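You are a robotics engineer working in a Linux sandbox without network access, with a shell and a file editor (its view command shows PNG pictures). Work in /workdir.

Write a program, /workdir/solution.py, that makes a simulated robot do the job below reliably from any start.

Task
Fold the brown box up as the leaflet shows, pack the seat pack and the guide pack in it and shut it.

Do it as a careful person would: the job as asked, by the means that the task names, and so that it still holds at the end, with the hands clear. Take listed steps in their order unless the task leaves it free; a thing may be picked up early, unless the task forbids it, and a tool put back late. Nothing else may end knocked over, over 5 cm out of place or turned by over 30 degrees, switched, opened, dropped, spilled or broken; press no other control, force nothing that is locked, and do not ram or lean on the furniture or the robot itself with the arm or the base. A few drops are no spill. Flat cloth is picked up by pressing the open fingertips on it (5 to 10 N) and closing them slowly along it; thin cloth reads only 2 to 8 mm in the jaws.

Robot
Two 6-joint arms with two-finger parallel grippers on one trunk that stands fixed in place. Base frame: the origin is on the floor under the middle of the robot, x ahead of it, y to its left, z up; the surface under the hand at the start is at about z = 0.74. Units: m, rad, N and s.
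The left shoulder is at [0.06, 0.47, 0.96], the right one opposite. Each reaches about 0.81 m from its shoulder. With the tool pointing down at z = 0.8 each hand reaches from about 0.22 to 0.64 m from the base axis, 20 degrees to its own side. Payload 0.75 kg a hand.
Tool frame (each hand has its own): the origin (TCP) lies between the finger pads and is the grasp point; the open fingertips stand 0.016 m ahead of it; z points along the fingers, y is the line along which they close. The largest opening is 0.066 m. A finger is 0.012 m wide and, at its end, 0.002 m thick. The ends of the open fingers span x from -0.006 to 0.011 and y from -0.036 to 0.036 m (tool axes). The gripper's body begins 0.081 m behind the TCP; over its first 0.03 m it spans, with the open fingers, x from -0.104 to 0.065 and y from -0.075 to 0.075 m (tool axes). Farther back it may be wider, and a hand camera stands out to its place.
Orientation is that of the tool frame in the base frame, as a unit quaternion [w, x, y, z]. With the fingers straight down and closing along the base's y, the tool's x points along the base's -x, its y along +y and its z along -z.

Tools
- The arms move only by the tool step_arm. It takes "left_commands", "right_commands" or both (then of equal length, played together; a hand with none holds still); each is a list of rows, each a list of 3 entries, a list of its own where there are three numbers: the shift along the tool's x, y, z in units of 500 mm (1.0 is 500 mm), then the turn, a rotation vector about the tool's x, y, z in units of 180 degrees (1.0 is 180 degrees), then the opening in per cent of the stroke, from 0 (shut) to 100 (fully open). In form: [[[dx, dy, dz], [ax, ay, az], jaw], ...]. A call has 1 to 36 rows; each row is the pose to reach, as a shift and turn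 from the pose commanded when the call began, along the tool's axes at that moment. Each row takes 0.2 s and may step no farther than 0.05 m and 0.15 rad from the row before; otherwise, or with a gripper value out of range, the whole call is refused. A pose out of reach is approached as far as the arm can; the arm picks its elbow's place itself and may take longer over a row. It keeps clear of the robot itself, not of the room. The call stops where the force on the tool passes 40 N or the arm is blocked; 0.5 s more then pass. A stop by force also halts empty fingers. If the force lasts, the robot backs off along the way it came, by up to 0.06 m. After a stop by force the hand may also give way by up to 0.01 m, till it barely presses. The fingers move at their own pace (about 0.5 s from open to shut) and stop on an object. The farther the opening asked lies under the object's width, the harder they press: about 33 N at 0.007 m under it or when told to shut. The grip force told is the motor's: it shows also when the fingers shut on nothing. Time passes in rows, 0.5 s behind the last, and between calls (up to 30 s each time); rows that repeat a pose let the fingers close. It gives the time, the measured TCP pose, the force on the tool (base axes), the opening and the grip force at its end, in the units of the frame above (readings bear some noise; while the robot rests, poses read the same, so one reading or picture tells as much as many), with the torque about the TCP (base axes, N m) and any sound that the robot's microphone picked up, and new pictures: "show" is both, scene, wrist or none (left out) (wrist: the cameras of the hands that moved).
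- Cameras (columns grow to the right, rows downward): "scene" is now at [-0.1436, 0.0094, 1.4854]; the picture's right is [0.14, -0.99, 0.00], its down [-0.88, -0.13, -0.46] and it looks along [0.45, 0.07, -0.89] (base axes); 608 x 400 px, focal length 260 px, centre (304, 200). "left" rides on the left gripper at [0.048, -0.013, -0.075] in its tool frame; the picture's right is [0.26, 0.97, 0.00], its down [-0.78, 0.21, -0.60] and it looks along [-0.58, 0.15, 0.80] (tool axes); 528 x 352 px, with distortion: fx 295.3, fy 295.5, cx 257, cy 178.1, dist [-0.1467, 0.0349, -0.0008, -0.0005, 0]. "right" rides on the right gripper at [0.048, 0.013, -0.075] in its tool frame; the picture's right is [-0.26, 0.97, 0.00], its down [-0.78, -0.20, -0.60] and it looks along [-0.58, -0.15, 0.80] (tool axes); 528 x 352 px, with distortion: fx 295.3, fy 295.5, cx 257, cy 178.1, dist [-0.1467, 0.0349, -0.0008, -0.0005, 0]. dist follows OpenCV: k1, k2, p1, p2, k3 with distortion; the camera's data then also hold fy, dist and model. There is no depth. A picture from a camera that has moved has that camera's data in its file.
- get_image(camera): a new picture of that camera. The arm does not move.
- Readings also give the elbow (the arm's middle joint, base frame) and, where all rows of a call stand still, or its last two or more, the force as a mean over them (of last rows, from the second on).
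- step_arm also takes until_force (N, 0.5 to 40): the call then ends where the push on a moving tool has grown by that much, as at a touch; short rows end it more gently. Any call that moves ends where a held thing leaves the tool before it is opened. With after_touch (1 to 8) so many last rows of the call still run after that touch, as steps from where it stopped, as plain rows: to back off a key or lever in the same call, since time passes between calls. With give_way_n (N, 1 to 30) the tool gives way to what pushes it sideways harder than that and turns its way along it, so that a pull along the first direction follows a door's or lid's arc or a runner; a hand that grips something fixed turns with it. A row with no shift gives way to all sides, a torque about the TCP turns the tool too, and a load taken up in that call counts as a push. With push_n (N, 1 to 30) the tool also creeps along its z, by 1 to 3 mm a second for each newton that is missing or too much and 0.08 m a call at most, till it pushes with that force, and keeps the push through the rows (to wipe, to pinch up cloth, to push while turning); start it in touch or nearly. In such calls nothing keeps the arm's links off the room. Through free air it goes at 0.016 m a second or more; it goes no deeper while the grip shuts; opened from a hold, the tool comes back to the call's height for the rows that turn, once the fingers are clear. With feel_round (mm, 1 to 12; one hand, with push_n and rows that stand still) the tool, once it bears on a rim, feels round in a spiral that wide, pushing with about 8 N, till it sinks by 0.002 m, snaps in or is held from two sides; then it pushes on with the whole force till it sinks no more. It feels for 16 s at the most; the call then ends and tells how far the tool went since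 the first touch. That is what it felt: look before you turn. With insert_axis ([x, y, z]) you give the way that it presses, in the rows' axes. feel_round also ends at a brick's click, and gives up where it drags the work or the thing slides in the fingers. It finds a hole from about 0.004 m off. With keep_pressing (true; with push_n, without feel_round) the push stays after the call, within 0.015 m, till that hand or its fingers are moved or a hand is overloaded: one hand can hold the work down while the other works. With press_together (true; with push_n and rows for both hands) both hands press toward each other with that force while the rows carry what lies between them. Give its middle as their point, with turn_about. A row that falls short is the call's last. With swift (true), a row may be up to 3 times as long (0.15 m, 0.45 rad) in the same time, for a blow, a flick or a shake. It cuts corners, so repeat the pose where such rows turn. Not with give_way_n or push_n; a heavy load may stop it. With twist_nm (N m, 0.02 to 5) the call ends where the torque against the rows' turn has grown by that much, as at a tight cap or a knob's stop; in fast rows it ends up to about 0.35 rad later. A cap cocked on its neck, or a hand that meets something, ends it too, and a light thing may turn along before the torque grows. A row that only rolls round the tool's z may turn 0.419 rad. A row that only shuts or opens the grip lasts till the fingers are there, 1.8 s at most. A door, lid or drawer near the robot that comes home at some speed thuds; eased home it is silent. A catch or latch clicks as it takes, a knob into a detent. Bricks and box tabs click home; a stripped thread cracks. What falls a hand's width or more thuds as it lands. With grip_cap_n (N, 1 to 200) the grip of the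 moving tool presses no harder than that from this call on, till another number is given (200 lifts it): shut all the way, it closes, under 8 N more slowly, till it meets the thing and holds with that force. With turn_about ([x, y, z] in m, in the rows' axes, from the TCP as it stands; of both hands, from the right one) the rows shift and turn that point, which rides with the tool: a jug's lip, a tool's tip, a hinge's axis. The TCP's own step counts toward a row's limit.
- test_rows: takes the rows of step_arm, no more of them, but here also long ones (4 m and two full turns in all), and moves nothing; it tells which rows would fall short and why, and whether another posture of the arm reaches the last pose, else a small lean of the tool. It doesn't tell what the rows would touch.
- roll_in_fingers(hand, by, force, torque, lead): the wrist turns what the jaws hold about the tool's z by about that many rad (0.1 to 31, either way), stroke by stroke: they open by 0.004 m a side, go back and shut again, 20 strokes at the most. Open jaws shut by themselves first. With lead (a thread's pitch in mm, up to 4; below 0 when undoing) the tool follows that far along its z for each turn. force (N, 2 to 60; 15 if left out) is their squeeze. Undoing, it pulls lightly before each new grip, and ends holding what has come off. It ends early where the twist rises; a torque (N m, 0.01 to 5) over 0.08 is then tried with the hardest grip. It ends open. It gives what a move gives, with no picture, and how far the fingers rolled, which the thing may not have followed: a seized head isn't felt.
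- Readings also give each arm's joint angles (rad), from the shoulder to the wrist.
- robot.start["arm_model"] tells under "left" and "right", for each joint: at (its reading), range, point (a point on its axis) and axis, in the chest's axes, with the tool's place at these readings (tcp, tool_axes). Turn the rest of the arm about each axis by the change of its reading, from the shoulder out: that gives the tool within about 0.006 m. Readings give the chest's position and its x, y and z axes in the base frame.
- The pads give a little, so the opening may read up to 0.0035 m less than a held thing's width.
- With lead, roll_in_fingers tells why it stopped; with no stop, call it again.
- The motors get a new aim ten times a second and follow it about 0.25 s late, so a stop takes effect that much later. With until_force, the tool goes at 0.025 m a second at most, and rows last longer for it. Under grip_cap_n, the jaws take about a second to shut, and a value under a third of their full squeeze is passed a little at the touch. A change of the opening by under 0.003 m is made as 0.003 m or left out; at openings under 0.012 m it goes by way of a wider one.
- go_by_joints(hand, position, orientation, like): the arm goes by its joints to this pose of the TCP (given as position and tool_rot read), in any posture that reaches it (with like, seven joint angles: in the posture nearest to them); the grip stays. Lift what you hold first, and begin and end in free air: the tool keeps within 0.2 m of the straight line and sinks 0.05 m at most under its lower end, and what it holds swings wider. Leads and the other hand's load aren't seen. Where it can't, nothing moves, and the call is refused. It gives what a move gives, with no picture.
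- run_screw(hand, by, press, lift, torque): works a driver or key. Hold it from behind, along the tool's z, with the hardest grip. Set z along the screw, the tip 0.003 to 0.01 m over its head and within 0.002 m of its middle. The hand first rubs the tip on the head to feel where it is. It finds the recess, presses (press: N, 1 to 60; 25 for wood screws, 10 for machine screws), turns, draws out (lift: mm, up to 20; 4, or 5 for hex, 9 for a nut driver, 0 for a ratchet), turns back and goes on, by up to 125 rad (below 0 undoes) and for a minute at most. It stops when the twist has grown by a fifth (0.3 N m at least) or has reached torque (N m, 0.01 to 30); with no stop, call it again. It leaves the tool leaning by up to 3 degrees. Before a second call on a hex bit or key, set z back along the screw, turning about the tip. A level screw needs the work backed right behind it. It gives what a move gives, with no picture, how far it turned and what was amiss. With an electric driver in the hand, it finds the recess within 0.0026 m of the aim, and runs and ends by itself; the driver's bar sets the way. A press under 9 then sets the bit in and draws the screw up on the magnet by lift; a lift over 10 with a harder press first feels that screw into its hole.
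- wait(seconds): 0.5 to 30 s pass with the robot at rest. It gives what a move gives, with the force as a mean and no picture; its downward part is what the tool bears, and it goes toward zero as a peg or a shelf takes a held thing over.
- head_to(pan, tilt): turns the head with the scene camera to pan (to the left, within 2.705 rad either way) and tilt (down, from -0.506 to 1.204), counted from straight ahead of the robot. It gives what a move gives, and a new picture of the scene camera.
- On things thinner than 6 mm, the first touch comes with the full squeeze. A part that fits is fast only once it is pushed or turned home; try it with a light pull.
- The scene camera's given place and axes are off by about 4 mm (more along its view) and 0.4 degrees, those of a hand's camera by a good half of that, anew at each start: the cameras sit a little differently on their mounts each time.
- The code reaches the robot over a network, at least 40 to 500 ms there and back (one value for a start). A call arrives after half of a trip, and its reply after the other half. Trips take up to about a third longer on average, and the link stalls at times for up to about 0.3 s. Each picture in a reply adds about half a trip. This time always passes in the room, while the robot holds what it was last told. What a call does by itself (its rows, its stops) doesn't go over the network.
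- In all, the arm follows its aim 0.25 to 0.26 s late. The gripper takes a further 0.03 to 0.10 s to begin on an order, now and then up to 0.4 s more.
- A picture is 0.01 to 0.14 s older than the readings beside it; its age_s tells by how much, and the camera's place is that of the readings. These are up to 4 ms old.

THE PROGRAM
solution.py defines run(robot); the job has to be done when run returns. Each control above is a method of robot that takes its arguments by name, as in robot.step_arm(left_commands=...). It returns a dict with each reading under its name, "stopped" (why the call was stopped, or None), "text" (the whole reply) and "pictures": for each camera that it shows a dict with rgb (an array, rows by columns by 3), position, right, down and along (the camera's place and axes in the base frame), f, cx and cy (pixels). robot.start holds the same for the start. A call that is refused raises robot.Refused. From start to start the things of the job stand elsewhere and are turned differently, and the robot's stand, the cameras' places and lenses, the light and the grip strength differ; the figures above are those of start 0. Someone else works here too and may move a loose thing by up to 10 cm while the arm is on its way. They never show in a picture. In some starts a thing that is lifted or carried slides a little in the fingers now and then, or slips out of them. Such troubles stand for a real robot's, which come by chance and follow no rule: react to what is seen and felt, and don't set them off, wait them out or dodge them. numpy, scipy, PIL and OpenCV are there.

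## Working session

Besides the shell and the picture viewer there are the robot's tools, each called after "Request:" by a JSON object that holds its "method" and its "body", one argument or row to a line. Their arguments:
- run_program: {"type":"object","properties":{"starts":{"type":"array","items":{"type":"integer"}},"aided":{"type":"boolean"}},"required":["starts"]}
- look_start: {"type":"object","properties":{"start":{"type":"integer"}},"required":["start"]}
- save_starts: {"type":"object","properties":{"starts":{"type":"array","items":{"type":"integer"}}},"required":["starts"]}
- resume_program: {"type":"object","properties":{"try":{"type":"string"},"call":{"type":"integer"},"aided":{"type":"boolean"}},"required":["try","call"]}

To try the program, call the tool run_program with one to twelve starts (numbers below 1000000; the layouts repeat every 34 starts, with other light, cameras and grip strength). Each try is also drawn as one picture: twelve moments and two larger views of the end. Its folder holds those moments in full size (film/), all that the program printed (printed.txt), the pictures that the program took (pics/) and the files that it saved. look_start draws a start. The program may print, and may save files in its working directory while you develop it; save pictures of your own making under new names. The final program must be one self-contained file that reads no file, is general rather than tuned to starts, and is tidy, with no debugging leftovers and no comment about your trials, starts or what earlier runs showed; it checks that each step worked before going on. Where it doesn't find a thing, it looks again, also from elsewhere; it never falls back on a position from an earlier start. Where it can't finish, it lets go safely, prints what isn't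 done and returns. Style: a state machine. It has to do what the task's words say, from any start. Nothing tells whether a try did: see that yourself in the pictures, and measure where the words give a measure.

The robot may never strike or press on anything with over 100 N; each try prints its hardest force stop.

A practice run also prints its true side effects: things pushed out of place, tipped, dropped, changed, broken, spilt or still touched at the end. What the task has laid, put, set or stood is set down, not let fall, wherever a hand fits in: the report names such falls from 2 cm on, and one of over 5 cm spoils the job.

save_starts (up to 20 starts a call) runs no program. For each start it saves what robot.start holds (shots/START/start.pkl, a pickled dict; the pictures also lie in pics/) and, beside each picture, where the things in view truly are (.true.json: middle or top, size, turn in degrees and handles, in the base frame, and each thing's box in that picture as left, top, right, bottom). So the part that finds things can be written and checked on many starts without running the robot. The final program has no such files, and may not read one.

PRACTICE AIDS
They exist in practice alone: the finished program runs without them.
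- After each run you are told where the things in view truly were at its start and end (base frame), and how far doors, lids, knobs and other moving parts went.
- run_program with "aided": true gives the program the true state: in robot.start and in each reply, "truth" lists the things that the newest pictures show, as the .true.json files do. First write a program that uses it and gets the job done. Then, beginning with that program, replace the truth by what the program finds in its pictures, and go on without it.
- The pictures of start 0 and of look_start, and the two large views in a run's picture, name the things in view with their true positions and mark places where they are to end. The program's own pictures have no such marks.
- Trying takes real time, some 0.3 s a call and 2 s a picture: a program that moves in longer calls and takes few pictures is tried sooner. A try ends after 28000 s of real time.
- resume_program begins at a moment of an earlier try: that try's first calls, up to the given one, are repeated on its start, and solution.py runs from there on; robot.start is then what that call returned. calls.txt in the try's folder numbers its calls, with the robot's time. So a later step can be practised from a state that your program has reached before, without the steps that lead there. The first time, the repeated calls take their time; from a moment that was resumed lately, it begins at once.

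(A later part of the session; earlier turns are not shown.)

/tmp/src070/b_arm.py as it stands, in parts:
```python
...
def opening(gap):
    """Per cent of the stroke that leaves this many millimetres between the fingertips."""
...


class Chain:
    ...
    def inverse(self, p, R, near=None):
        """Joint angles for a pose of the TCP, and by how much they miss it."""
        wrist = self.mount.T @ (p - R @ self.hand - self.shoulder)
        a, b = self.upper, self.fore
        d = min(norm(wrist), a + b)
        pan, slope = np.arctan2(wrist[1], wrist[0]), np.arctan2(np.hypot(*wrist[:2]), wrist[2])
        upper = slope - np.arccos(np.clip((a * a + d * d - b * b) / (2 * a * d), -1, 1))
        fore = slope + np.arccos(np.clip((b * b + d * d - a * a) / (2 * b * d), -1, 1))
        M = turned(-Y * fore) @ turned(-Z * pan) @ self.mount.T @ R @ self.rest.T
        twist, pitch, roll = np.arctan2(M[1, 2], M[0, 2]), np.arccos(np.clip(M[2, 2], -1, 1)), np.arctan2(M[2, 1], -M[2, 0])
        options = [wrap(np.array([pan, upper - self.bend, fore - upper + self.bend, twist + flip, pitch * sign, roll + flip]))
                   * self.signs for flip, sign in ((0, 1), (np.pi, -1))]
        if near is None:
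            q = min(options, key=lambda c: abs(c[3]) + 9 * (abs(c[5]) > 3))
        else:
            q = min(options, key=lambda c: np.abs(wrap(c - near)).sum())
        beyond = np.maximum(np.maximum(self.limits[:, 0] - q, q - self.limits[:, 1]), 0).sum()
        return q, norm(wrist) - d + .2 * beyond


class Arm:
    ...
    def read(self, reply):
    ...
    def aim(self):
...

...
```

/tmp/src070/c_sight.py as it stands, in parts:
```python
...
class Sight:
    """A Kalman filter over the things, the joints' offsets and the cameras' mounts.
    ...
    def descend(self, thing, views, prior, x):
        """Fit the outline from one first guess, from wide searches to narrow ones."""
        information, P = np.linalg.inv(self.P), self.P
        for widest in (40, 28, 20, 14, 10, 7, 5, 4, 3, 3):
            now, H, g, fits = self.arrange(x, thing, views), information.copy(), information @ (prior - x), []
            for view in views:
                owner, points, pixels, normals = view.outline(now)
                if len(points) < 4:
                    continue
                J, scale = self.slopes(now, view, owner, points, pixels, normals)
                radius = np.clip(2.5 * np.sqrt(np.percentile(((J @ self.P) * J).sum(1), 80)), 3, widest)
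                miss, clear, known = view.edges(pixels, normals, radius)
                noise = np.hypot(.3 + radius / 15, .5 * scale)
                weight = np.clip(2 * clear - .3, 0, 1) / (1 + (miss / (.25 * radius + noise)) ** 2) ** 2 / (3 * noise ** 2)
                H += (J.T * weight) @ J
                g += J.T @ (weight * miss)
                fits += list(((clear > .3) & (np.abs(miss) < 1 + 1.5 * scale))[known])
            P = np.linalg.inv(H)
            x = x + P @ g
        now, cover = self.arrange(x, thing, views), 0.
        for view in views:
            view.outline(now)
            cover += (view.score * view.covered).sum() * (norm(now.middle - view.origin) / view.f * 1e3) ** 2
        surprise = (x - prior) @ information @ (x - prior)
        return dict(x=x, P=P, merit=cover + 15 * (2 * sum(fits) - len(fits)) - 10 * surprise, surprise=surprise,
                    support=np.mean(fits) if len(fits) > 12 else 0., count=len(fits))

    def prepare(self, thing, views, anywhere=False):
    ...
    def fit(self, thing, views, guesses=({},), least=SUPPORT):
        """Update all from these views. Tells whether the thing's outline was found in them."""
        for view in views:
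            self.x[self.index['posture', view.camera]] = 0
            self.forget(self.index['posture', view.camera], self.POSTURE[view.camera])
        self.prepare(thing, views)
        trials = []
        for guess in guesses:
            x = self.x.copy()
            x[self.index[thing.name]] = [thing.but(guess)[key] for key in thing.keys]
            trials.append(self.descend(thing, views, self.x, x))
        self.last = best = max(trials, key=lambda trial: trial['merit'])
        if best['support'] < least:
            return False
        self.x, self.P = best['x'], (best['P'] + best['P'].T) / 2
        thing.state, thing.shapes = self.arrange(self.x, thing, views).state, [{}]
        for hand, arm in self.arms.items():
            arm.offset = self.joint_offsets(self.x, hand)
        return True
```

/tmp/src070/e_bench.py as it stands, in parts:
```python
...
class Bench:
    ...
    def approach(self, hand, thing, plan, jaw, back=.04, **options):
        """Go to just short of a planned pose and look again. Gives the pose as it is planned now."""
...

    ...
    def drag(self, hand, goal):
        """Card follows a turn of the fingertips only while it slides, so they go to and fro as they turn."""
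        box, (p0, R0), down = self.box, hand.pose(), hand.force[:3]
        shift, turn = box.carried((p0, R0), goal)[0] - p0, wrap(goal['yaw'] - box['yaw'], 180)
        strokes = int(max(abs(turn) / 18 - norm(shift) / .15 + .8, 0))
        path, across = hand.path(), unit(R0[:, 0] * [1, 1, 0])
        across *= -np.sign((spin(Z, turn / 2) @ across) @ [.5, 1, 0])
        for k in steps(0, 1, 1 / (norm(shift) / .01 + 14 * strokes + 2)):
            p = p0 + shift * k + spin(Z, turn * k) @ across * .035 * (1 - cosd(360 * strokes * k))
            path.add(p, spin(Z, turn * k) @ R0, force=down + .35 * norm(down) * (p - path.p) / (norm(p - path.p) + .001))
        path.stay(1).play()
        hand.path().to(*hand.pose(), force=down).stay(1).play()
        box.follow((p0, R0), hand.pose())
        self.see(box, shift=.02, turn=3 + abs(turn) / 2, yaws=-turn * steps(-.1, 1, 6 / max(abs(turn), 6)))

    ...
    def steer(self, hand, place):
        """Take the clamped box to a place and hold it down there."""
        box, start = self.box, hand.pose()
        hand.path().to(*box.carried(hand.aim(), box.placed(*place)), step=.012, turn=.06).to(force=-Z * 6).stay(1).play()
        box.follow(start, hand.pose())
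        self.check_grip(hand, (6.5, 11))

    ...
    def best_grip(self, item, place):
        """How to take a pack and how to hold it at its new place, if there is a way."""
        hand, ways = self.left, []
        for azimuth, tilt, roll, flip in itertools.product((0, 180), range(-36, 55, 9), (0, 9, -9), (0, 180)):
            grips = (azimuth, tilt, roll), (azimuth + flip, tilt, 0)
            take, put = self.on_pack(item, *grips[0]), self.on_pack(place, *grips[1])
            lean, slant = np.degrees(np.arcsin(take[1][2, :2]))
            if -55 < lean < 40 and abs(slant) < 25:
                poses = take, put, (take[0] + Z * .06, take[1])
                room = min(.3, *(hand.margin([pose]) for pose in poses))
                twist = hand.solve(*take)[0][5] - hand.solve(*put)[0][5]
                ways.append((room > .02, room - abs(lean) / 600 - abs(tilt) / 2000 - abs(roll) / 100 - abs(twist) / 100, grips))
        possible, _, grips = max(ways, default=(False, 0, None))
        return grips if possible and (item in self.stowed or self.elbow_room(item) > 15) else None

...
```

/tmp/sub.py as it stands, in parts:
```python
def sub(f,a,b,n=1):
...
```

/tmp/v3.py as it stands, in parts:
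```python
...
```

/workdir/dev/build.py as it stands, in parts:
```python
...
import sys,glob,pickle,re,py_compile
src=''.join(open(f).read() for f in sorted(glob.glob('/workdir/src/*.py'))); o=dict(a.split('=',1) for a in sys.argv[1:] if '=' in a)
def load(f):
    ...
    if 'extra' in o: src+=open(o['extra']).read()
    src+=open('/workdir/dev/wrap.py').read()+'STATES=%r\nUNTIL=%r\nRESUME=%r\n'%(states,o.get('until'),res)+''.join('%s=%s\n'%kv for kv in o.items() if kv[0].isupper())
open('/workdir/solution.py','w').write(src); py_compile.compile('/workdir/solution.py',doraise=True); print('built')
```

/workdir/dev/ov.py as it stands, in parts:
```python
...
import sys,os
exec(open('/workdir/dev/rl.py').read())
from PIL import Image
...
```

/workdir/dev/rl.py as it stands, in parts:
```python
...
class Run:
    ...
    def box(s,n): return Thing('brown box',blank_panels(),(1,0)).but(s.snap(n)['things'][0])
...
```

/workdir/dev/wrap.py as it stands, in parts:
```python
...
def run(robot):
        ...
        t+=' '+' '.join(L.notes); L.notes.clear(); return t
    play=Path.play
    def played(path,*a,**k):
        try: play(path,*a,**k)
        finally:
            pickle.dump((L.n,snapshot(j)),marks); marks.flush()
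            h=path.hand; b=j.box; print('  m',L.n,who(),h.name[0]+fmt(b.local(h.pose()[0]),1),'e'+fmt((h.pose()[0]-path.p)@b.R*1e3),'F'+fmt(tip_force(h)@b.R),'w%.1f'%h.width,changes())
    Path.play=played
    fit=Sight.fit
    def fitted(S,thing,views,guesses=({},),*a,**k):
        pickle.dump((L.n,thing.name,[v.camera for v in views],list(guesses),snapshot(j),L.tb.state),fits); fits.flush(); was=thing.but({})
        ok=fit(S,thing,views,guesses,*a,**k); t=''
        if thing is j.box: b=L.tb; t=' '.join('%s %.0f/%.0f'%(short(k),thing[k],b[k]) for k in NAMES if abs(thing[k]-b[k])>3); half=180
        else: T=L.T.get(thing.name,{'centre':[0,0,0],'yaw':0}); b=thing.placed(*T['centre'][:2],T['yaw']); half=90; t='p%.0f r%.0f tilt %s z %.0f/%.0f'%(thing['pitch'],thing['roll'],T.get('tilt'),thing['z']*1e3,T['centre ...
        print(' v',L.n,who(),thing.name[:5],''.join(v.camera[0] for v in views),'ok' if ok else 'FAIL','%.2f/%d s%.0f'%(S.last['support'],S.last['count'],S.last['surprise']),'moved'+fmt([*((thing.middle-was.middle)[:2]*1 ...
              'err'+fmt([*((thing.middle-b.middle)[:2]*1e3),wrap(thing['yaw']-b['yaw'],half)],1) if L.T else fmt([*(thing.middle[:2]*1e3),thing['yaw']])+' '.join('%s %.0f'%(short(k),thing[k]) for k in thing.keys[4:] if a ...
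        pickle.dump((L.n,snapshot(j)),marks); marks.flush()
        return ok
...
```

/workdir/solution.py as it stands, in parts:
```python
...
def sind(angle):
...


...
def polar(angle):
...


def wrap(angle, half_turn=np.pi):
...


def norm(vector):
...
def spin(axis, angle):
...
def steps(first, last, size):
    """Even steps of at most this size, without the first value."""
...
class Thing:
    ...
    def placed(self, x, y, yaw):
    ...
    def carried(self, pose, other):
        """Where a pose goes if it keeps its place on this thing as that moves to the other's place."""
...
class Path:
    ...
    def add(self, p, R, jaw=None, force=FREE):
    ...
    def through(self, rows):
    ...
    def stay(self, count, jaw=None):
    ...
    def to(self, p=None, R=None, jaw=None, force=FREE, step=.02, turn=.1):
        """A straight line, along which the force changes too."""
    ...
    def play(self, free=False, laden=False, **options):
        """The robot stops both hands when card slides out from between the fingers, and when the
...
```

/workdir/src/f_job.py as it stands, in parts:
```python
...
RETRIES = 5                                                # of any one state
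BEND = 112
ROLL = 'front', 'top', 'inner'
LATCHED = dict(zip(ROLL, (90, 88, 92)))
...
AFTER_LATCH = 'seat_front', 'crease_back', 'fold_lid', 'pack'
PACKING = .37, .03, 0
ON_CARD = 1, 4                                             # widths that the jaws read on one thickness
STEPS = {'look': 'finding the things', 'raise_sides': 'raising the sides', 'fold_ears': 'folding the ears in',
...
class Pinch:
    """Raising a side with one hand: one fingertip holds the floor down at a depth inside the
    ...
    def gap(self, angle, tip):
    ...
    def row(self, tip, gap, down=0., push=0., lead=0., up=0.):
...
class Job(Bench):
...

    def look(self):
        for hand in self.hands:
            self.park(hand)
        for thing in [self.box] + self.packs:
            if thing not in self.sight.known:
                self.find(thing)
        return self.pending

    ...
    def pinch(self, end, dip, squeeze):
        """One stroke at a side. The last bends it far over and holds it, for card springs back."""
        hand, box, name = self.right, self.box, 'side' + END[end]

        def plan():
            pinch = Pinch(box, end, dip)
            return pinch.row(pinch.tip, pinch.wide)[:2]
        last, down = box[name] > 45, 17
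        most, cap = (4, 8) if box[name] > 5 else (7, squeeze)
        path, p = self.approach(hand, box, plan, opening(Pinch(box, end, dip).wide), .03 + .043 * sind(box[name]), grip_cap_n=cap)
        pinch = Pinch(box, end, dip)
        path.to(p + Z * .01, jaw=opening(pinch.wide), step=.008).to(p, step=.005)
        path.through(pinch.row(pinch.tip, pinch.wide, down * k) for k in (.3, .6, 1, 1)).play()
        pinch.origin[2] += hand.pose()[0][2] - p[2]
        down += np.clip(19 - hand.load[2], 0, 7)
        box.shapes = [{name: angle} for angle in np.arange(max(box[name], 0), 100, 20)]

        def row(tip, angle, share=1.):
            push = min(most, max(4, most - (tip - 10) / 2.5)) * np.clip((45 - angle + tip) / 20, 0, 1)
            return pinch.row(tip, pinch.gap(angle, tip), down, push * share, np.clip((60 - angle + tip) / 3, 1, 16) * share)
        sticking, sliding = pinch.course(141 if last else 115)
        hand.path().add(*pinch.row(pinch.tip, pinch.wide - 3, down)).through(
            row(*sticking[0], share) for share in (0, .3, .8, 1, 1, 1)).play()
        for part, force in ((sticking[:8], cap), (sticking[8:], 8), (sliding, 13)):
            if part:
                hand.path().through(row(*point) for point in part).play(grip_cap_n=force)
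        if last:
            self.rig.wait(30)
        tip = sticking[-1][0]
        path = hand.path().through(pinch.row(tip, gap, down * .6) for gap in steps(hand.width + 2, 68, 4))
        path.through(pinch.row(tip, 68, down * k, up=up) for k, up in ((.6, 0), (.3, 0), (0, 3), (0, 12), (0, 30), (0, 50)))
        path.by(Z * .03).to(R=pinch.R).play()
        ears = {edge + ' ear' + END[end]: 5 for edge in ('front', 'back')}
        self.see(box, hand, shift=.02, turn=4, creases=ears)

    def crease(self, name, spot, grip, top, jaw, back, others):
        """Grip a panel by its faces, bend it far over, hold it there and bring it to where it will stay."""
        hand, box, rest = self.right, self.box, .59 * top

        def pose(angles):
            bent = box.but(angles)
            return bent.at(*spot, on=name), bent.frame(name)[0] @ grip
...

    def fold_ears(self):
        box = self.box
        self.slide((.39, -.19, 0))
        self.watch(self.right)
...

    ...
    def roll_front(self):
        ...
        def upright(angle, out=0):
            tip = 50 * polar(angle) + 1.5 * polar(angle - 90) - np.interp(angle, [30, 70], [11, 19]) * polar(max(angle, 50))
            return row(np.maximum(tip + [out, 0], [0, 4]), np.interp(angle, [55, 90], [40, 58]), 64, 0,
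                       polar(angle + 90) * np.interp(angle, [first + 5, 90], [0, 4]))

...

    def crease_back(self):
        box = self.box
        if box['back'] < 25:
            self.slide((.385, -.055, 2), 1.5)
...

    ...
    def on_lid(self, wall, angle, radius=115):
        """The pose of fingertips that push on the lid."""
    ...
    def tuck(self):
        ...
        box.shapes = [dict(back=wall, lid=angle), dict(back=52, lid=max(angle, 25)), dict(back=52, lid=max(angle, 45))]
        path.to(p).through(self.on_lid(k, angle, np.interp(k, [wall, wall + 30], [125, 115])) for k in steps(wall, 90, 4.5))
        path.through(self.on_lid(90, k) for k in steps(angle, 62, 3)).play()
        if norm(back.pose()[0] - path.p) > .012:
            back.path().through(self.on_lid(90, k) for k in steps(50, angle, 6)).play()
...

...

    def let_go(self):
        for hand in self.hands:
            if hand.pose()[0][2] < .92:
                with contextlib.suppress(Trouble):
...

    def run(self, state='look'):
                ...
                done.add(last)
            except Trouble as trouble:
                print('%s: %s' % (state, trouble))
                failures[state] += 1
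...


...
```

```bash
cd /workdir && cat > /tmp/e.py <<'EOF'
exec(open('/workdir/dev/sub.py').read())
sub('b_arm.py','''        twist, pitch, roll = np.arctan2(M[1, 2], M[0, 2]), np.arccos(np.clip(M[2, 2], -1, 1)), np.arctan2(M[2, 1], -M[2, 0])
        options = [wrap(np.array([pan, upper - self.bend, fore - upper + self.bend, twist + flip, pitch * sign, roll + flip]))
                   * self.signs for flip, sign in ((0, 1), (np.pi, -1))]
''','''        twist, roll = np.arctan2(M[1, 2], M[0, 2]), np.arctan2(M[2, 1], -M[2, 0])
        arm, pitch = (pan, upper - self.bend, fore - upper + self.bend), np.arccos(np.clip(M[2, 2], -1, 1))
        options = [wrap(np.array([*arm, twist + flip, pitch * sign, roll + flip])) * self.signs
                   for flip, sign in ((0, 1), (np.pi, -1))]
''')
sub('c_sight.py','''                weight = np.clip(2 * clear - .3, 0, 1) / (1 + (miss / (.25 * radius + noise)) ** 2) ** 2 / (3 * noise ** 2)
''','''                outlying = 1 + (miss / (.25 * radius + noise)) ** 2
                weight = np.clip(2 * clear - .3, 0, 1) / outlying ** 2 / (3 * noise ** 2)
''')
sub('c_sight.py','''        return dict(x=x, P=P, merit=cover + 15 * (2 * sum(fits) - len(fits)) - 10 * surprise, surprise=surprise,
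                    support=np.mean(fits) if len(fits) > 12 else 0., count=len(fits))
''','''        return dict(x=x, P=P, merit=cover + 15 * (2 * sum(fits) - len(fits)) - 10 * surprise,
                    support=np.mean(fits) if len(fits) > 12 else 0.)
''')
sub('c_sight.py','self.last = best = max','best = max')
sub('e_bench.py','''            path.add(p, spin(Z, turn * k) @ R0, force=down + .35 * norm(down) * (p - path.p) / (norm(p - path.p) + .001))
''','''            heading = (p - path.p) / (norm(p - path.p) + .001)
            path.add(p, spin(Z, turn * k) @ R0, force=down + .35 * norm(down) * heading)
''')
sub('e_bench.py','''        hand.path().to(*box.carried(hand.aim(), box.placed(*place)), step=.012, turn=.06).to(force=-Z * 6).stay(1).play()
''','''        path = hand.path().to(*box.carried(hand.aim(), box.placed(*place)), step=.012, turn=.06)
        path.to(force=-Z * 6).stay(1).play()
''')
sub('e_bench.py','''                ways.append((room > .02, room - abs(lean) / 600 - abs(tilt) / 2000 - abs(roll) / 100 - abs(twist) / 100, grips))
''','''                cost = abs(lean) / 600 + abs(tilt) / 2000 + abs(roll) / 100 + abs(twist) / 100
                ways.append((room > .02, room - cost, grips))
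''')
sub('f_job.py','''        path, p = self.approach(hand, box, plan, opening(Pinch(box, end, dip).wide), .03 + .043 * sind(box[name]), grip_cap_n=cap)
''','''        jaw, back = opening(Pinch(box, end, dip).wide), .03 + .043 * sind(box[name])
        path, p = self.approach(hand, box, plan, jaw, back, grip_cap_n=cap)
''')
sub('f_job.py','''            return pinch.row(tip, pinch.gap(angle, tip), down, push * share, np.clip((60 - angle + tip) / 3, 1, 16) * share)
''','''            lead = np.clip((60 - angle + tip) / 3, 1, 16)
            return pinch.row(tip, pinch.gap(angle, tip), down, push * share, lead * share)
''')
sub('f_job.py','''        path.through(pinch.row(tip, 68, down * k, up=up) for k, up in ((.6, 0), (.3, 0), (0, 3), (0, 12), (0, 30), (0, 50)))
''','''        path.through(pinch.row(tip, 68, down * k) for k in (.6, .3))
        path.through(pinch.row(tip, 68, up=up) for up in (3, 12, 30, 50))
''')
sub('f_job.py','''            tip = 50 * polar(angle) + 1.5 * polar(angle - 90) - np.interp(angle, [30, 70], [11, 19]) * polar(max(angle, 50))
''','''            edge = 50 * polar(angle) + 1.5 * polar(angle - 90)
            tip = edge - np.interp(angle, [30, 70], [11, 19]) * polar(max(angle, 50))
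''')
sub('f_job.py','''        path.to(p).through(self.on_lid(k, angle, np.interp(k, [wall, wall + 30], [125, 115])) for k in steps(wall, 90, 4.5))
''','''        path.to(p)
        path.through(self.on_lid(k, angle, np.interp(k, [wall, wall + 30], [125, 115])) for k in steps(wall, 90, 4.5))
''')
sub('f_job.py','''        """Grip a panel by its faces, bend it far over, hold it there and bring it to where it will stay."""
''','''        """Grip a panel by its faces, bend it far over, hold it there and bring it to where it will stay.
        The jaws' width tells that the panel has followed."""
''')
sub('f_job.py','''    def fold_ears(self):
''','''    def fold_ears(self):
        """The left hand holds the blank down while the right one bends the four ears in."""
''')
sub('f_job.py','''    def look(self):
''','''    def look(self):
        """Find whatever is not known."""
''')
sub('f_job.py','''    def crease_back(self):
''','''    def crease_back(self):
        """Raise the back wall, and the lid with it."""
''')
sub('f_job.py','''    def let_go(self):
''','''    def let_go(self):
        """Open both hands and draw them clear."""
''')
sub('f_job.py','''            except Trouble as trouble:
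''','''            except (Trouble, ValueError, cv2.error) as trouble:
''')
sub('f_job.py','''BEND = 112
''','''BEND = 112                                                 # of the inner wall, before it is rolled
''')
sub('f_job.py','''PACKING = .37, .03, 0
''','''PACKING = .37, .03, 0                                      # where the box is packed and shut
''')
s=open('/workdir/src/b_arm.py').read().rstrip('\n')+'\n'; open('/workdir/src/b_arm.py','w').write(s)
w=open('/workdir/dev/wrap.py').read()
w=w.replace("'%.2f/%d s%.0f'%(S.last['support'],S.last['count'],S.last['surprise'])","'%.2f'%max(S.trials,key=lambda t:t['merit'])['support']")
w=w.replace("        ok=fit(S,thing","        S.trials=[]; ok=fit(S,thing").replace("    fit=Sight.fit\n","    fit=Sight.fit; descend=Sight.descend\n    def descended(S,*a): S.trials.append(descend(S,*a)); return S.trials[-1]\n    Sight.descend=descended\n")
open('/workdir/dev/wrap.py','w').write(w)
open('/workdir/dev/rl.py','a').write('''
_fit,_descend=Sight.fit,Sight.descend
def _descended(S,*a): S.trials.append(_descend(S,*a)); S.last={'count':0,'surprise':0,**max(S.trials,key=lambda t:t['merit'])}; return S.trials[-1]
def _fitted(S,*a,**k): S.trials=[]; return _fit(S,*a,**k)
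Sight.fit,Sight.descend=_fitted,_descended
''')
EOF
python3 /tmp/e.py; python3 dev/build.py final; awk 'length>120' solution.py; python3 -m pyflakes solution.py 2>&1 | head; grep -n "^# ------" -B3 solution.py | cut -c1-80; python3 /tmp/v3.py | head -2; python3 dev/dry2.py 0 -v | tail -4 | cut -c1-200; cat dev/rl.py | head -12 | cut -c1-200
```

```text
built
python3.13: No module named pyflakes
27-    """A step did not go as it should."""
28-
29-
30:# ---------------------------------------------------------------- geometry
--
92-    return np.linspace(first, last, count + 1)[1:]
93-
94-
95:# ---------------------------------------------------------------- the things
--
210-    return Thing(name, {'base': panel(None, (0, 0), (1, 0), outline, height 
211-
212-
213:# ---------------------------------------------------------------- the arms
--
387-        points, block = self.chain.forward(self.q + self.offset)[2], cuboid(
388-        return [np.r_[block + points[i], block + points[j]] for i, j in ((1,
389-
390:# ---------------------------------------------------------------- seeing
--
764-
765-
766-
767:# ---------------------------------------------------------------- moving
--
942-        self.call('wait', seconds=seconds)
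943-
944-
945:# ---------------------------------------------------------------- skills
--
1220-        hand.path().to().stay(3, opening(widths[1] + 6)).by(Z * .075, step=
1221-
1222-
1223:# ---------------------------------------------------------------- the fold
067_start1 | 1 0.98 [1. 4.] 0 0.7s | 1 1.00 [2. 3.] 0 0.2s | 1 0.98 [-2.  2.] -1 0.2s
067_start3 | 1 1.00 [-1.  3.] -0 0.6s | 1 1.00 [-0.  3.] 0 0.2s | 1 0.96 [-4.  2.] 0 0.2s
0 fold_lid 126s l room 0.17 q5 0.66 far 0.570; r room 0.43 q5 0.50 far 0.503; {}
0 pack 45s l room 0.33 q5 0.65 far 0.542; {}
0 shut 126s l room 0.64 q5 0.62 far 0.404; r room 0.25 q5 0.56 far 0.552; {}
time 966 calls 233 pics 157
import sys,glob,pickle,numpy as np
ns={}; exec(''.join(open(f).read() for f in sorted(glob.glob('/workdir/src/*.py'))),ns); globals().update(ns)
np.set_printoptions(suppress=True,linewidth=200,precision=2)
def load(f):
    out=[]; f=open(f,'rb')
    while True:
        try: out.append(pickle.load(f))
        except EOFError: return out
def rundir(r): return sorted(glob.glob('/workdir/runs/%s*'%r))[0]
class Run:
    def __init__(s,r):
        s.d=rundir(r); s.log={l[3]:l for l in load(s.d+'/log.pkl')}; s.fits=load(s.d+'/fits.pkl'); s.start=list(s.log.values())[0][2]
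```

```bash
cd /workdir && sed -i "s|src=''.join(open(f).read() for f in sorted(glob.glob('/workdir/src/\*.py')));|src='\\\\n\\\\n\\\\n'.join(open(f).read().strip('\\\\n') for f in sorted(glob.glob('/workdir/src/*.py')))+'\\\\n';|" dev/build.py && python3 dev/build.py final && python3 - <<'EOF'
import ast,re,collections
s=open('/workdir/solution.py').read(); t=ast.parse(s)
words=collections.Counter(re.findall(r'\w+',s))
defs=[n.name for n in ast.walk(t) if isinstance(n,(ast.FunctionDef,ast.ClassDef))]+[x.id for n in ast.walk(t) if isinstance(n,ast.Name) and isinstance(n.ctx,ast.Store) for x in [n]]+[n.attr for n in ast.walk(t) if isinstance(n,ast.Attribute) and isinstance(n.ctx,ast.Store)]
print('once:',sorted({d for d in defs if words[d]<2}))
for f in ast.walk(t):
    if isinstance(f,ast.FunctionDef):
        st={n.id for n in ast.walk(f) if isinstance(n,ast.Name) and isinstance(n.ctx,ast.Store)}|{a.arg for a in f.args.args}; ld={n.id for n in ast.walk(f) if isinstance(n,ast.Name) and isinstance(n.ctx,ast.Load)}
        if st-ld-{'_','self'}: print(f.name,st-ld-{'_','self'})
print(len(s.splitlines()),re.findall(r'\n{4,}',s),[w for w in('truth','open(','pickle','aided') if w in s])
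EOF
rm -rf /tmp/src074; cp -r src /tmp/src074
```

```text
built
once: ['__getitem__']
1718 [] []
```

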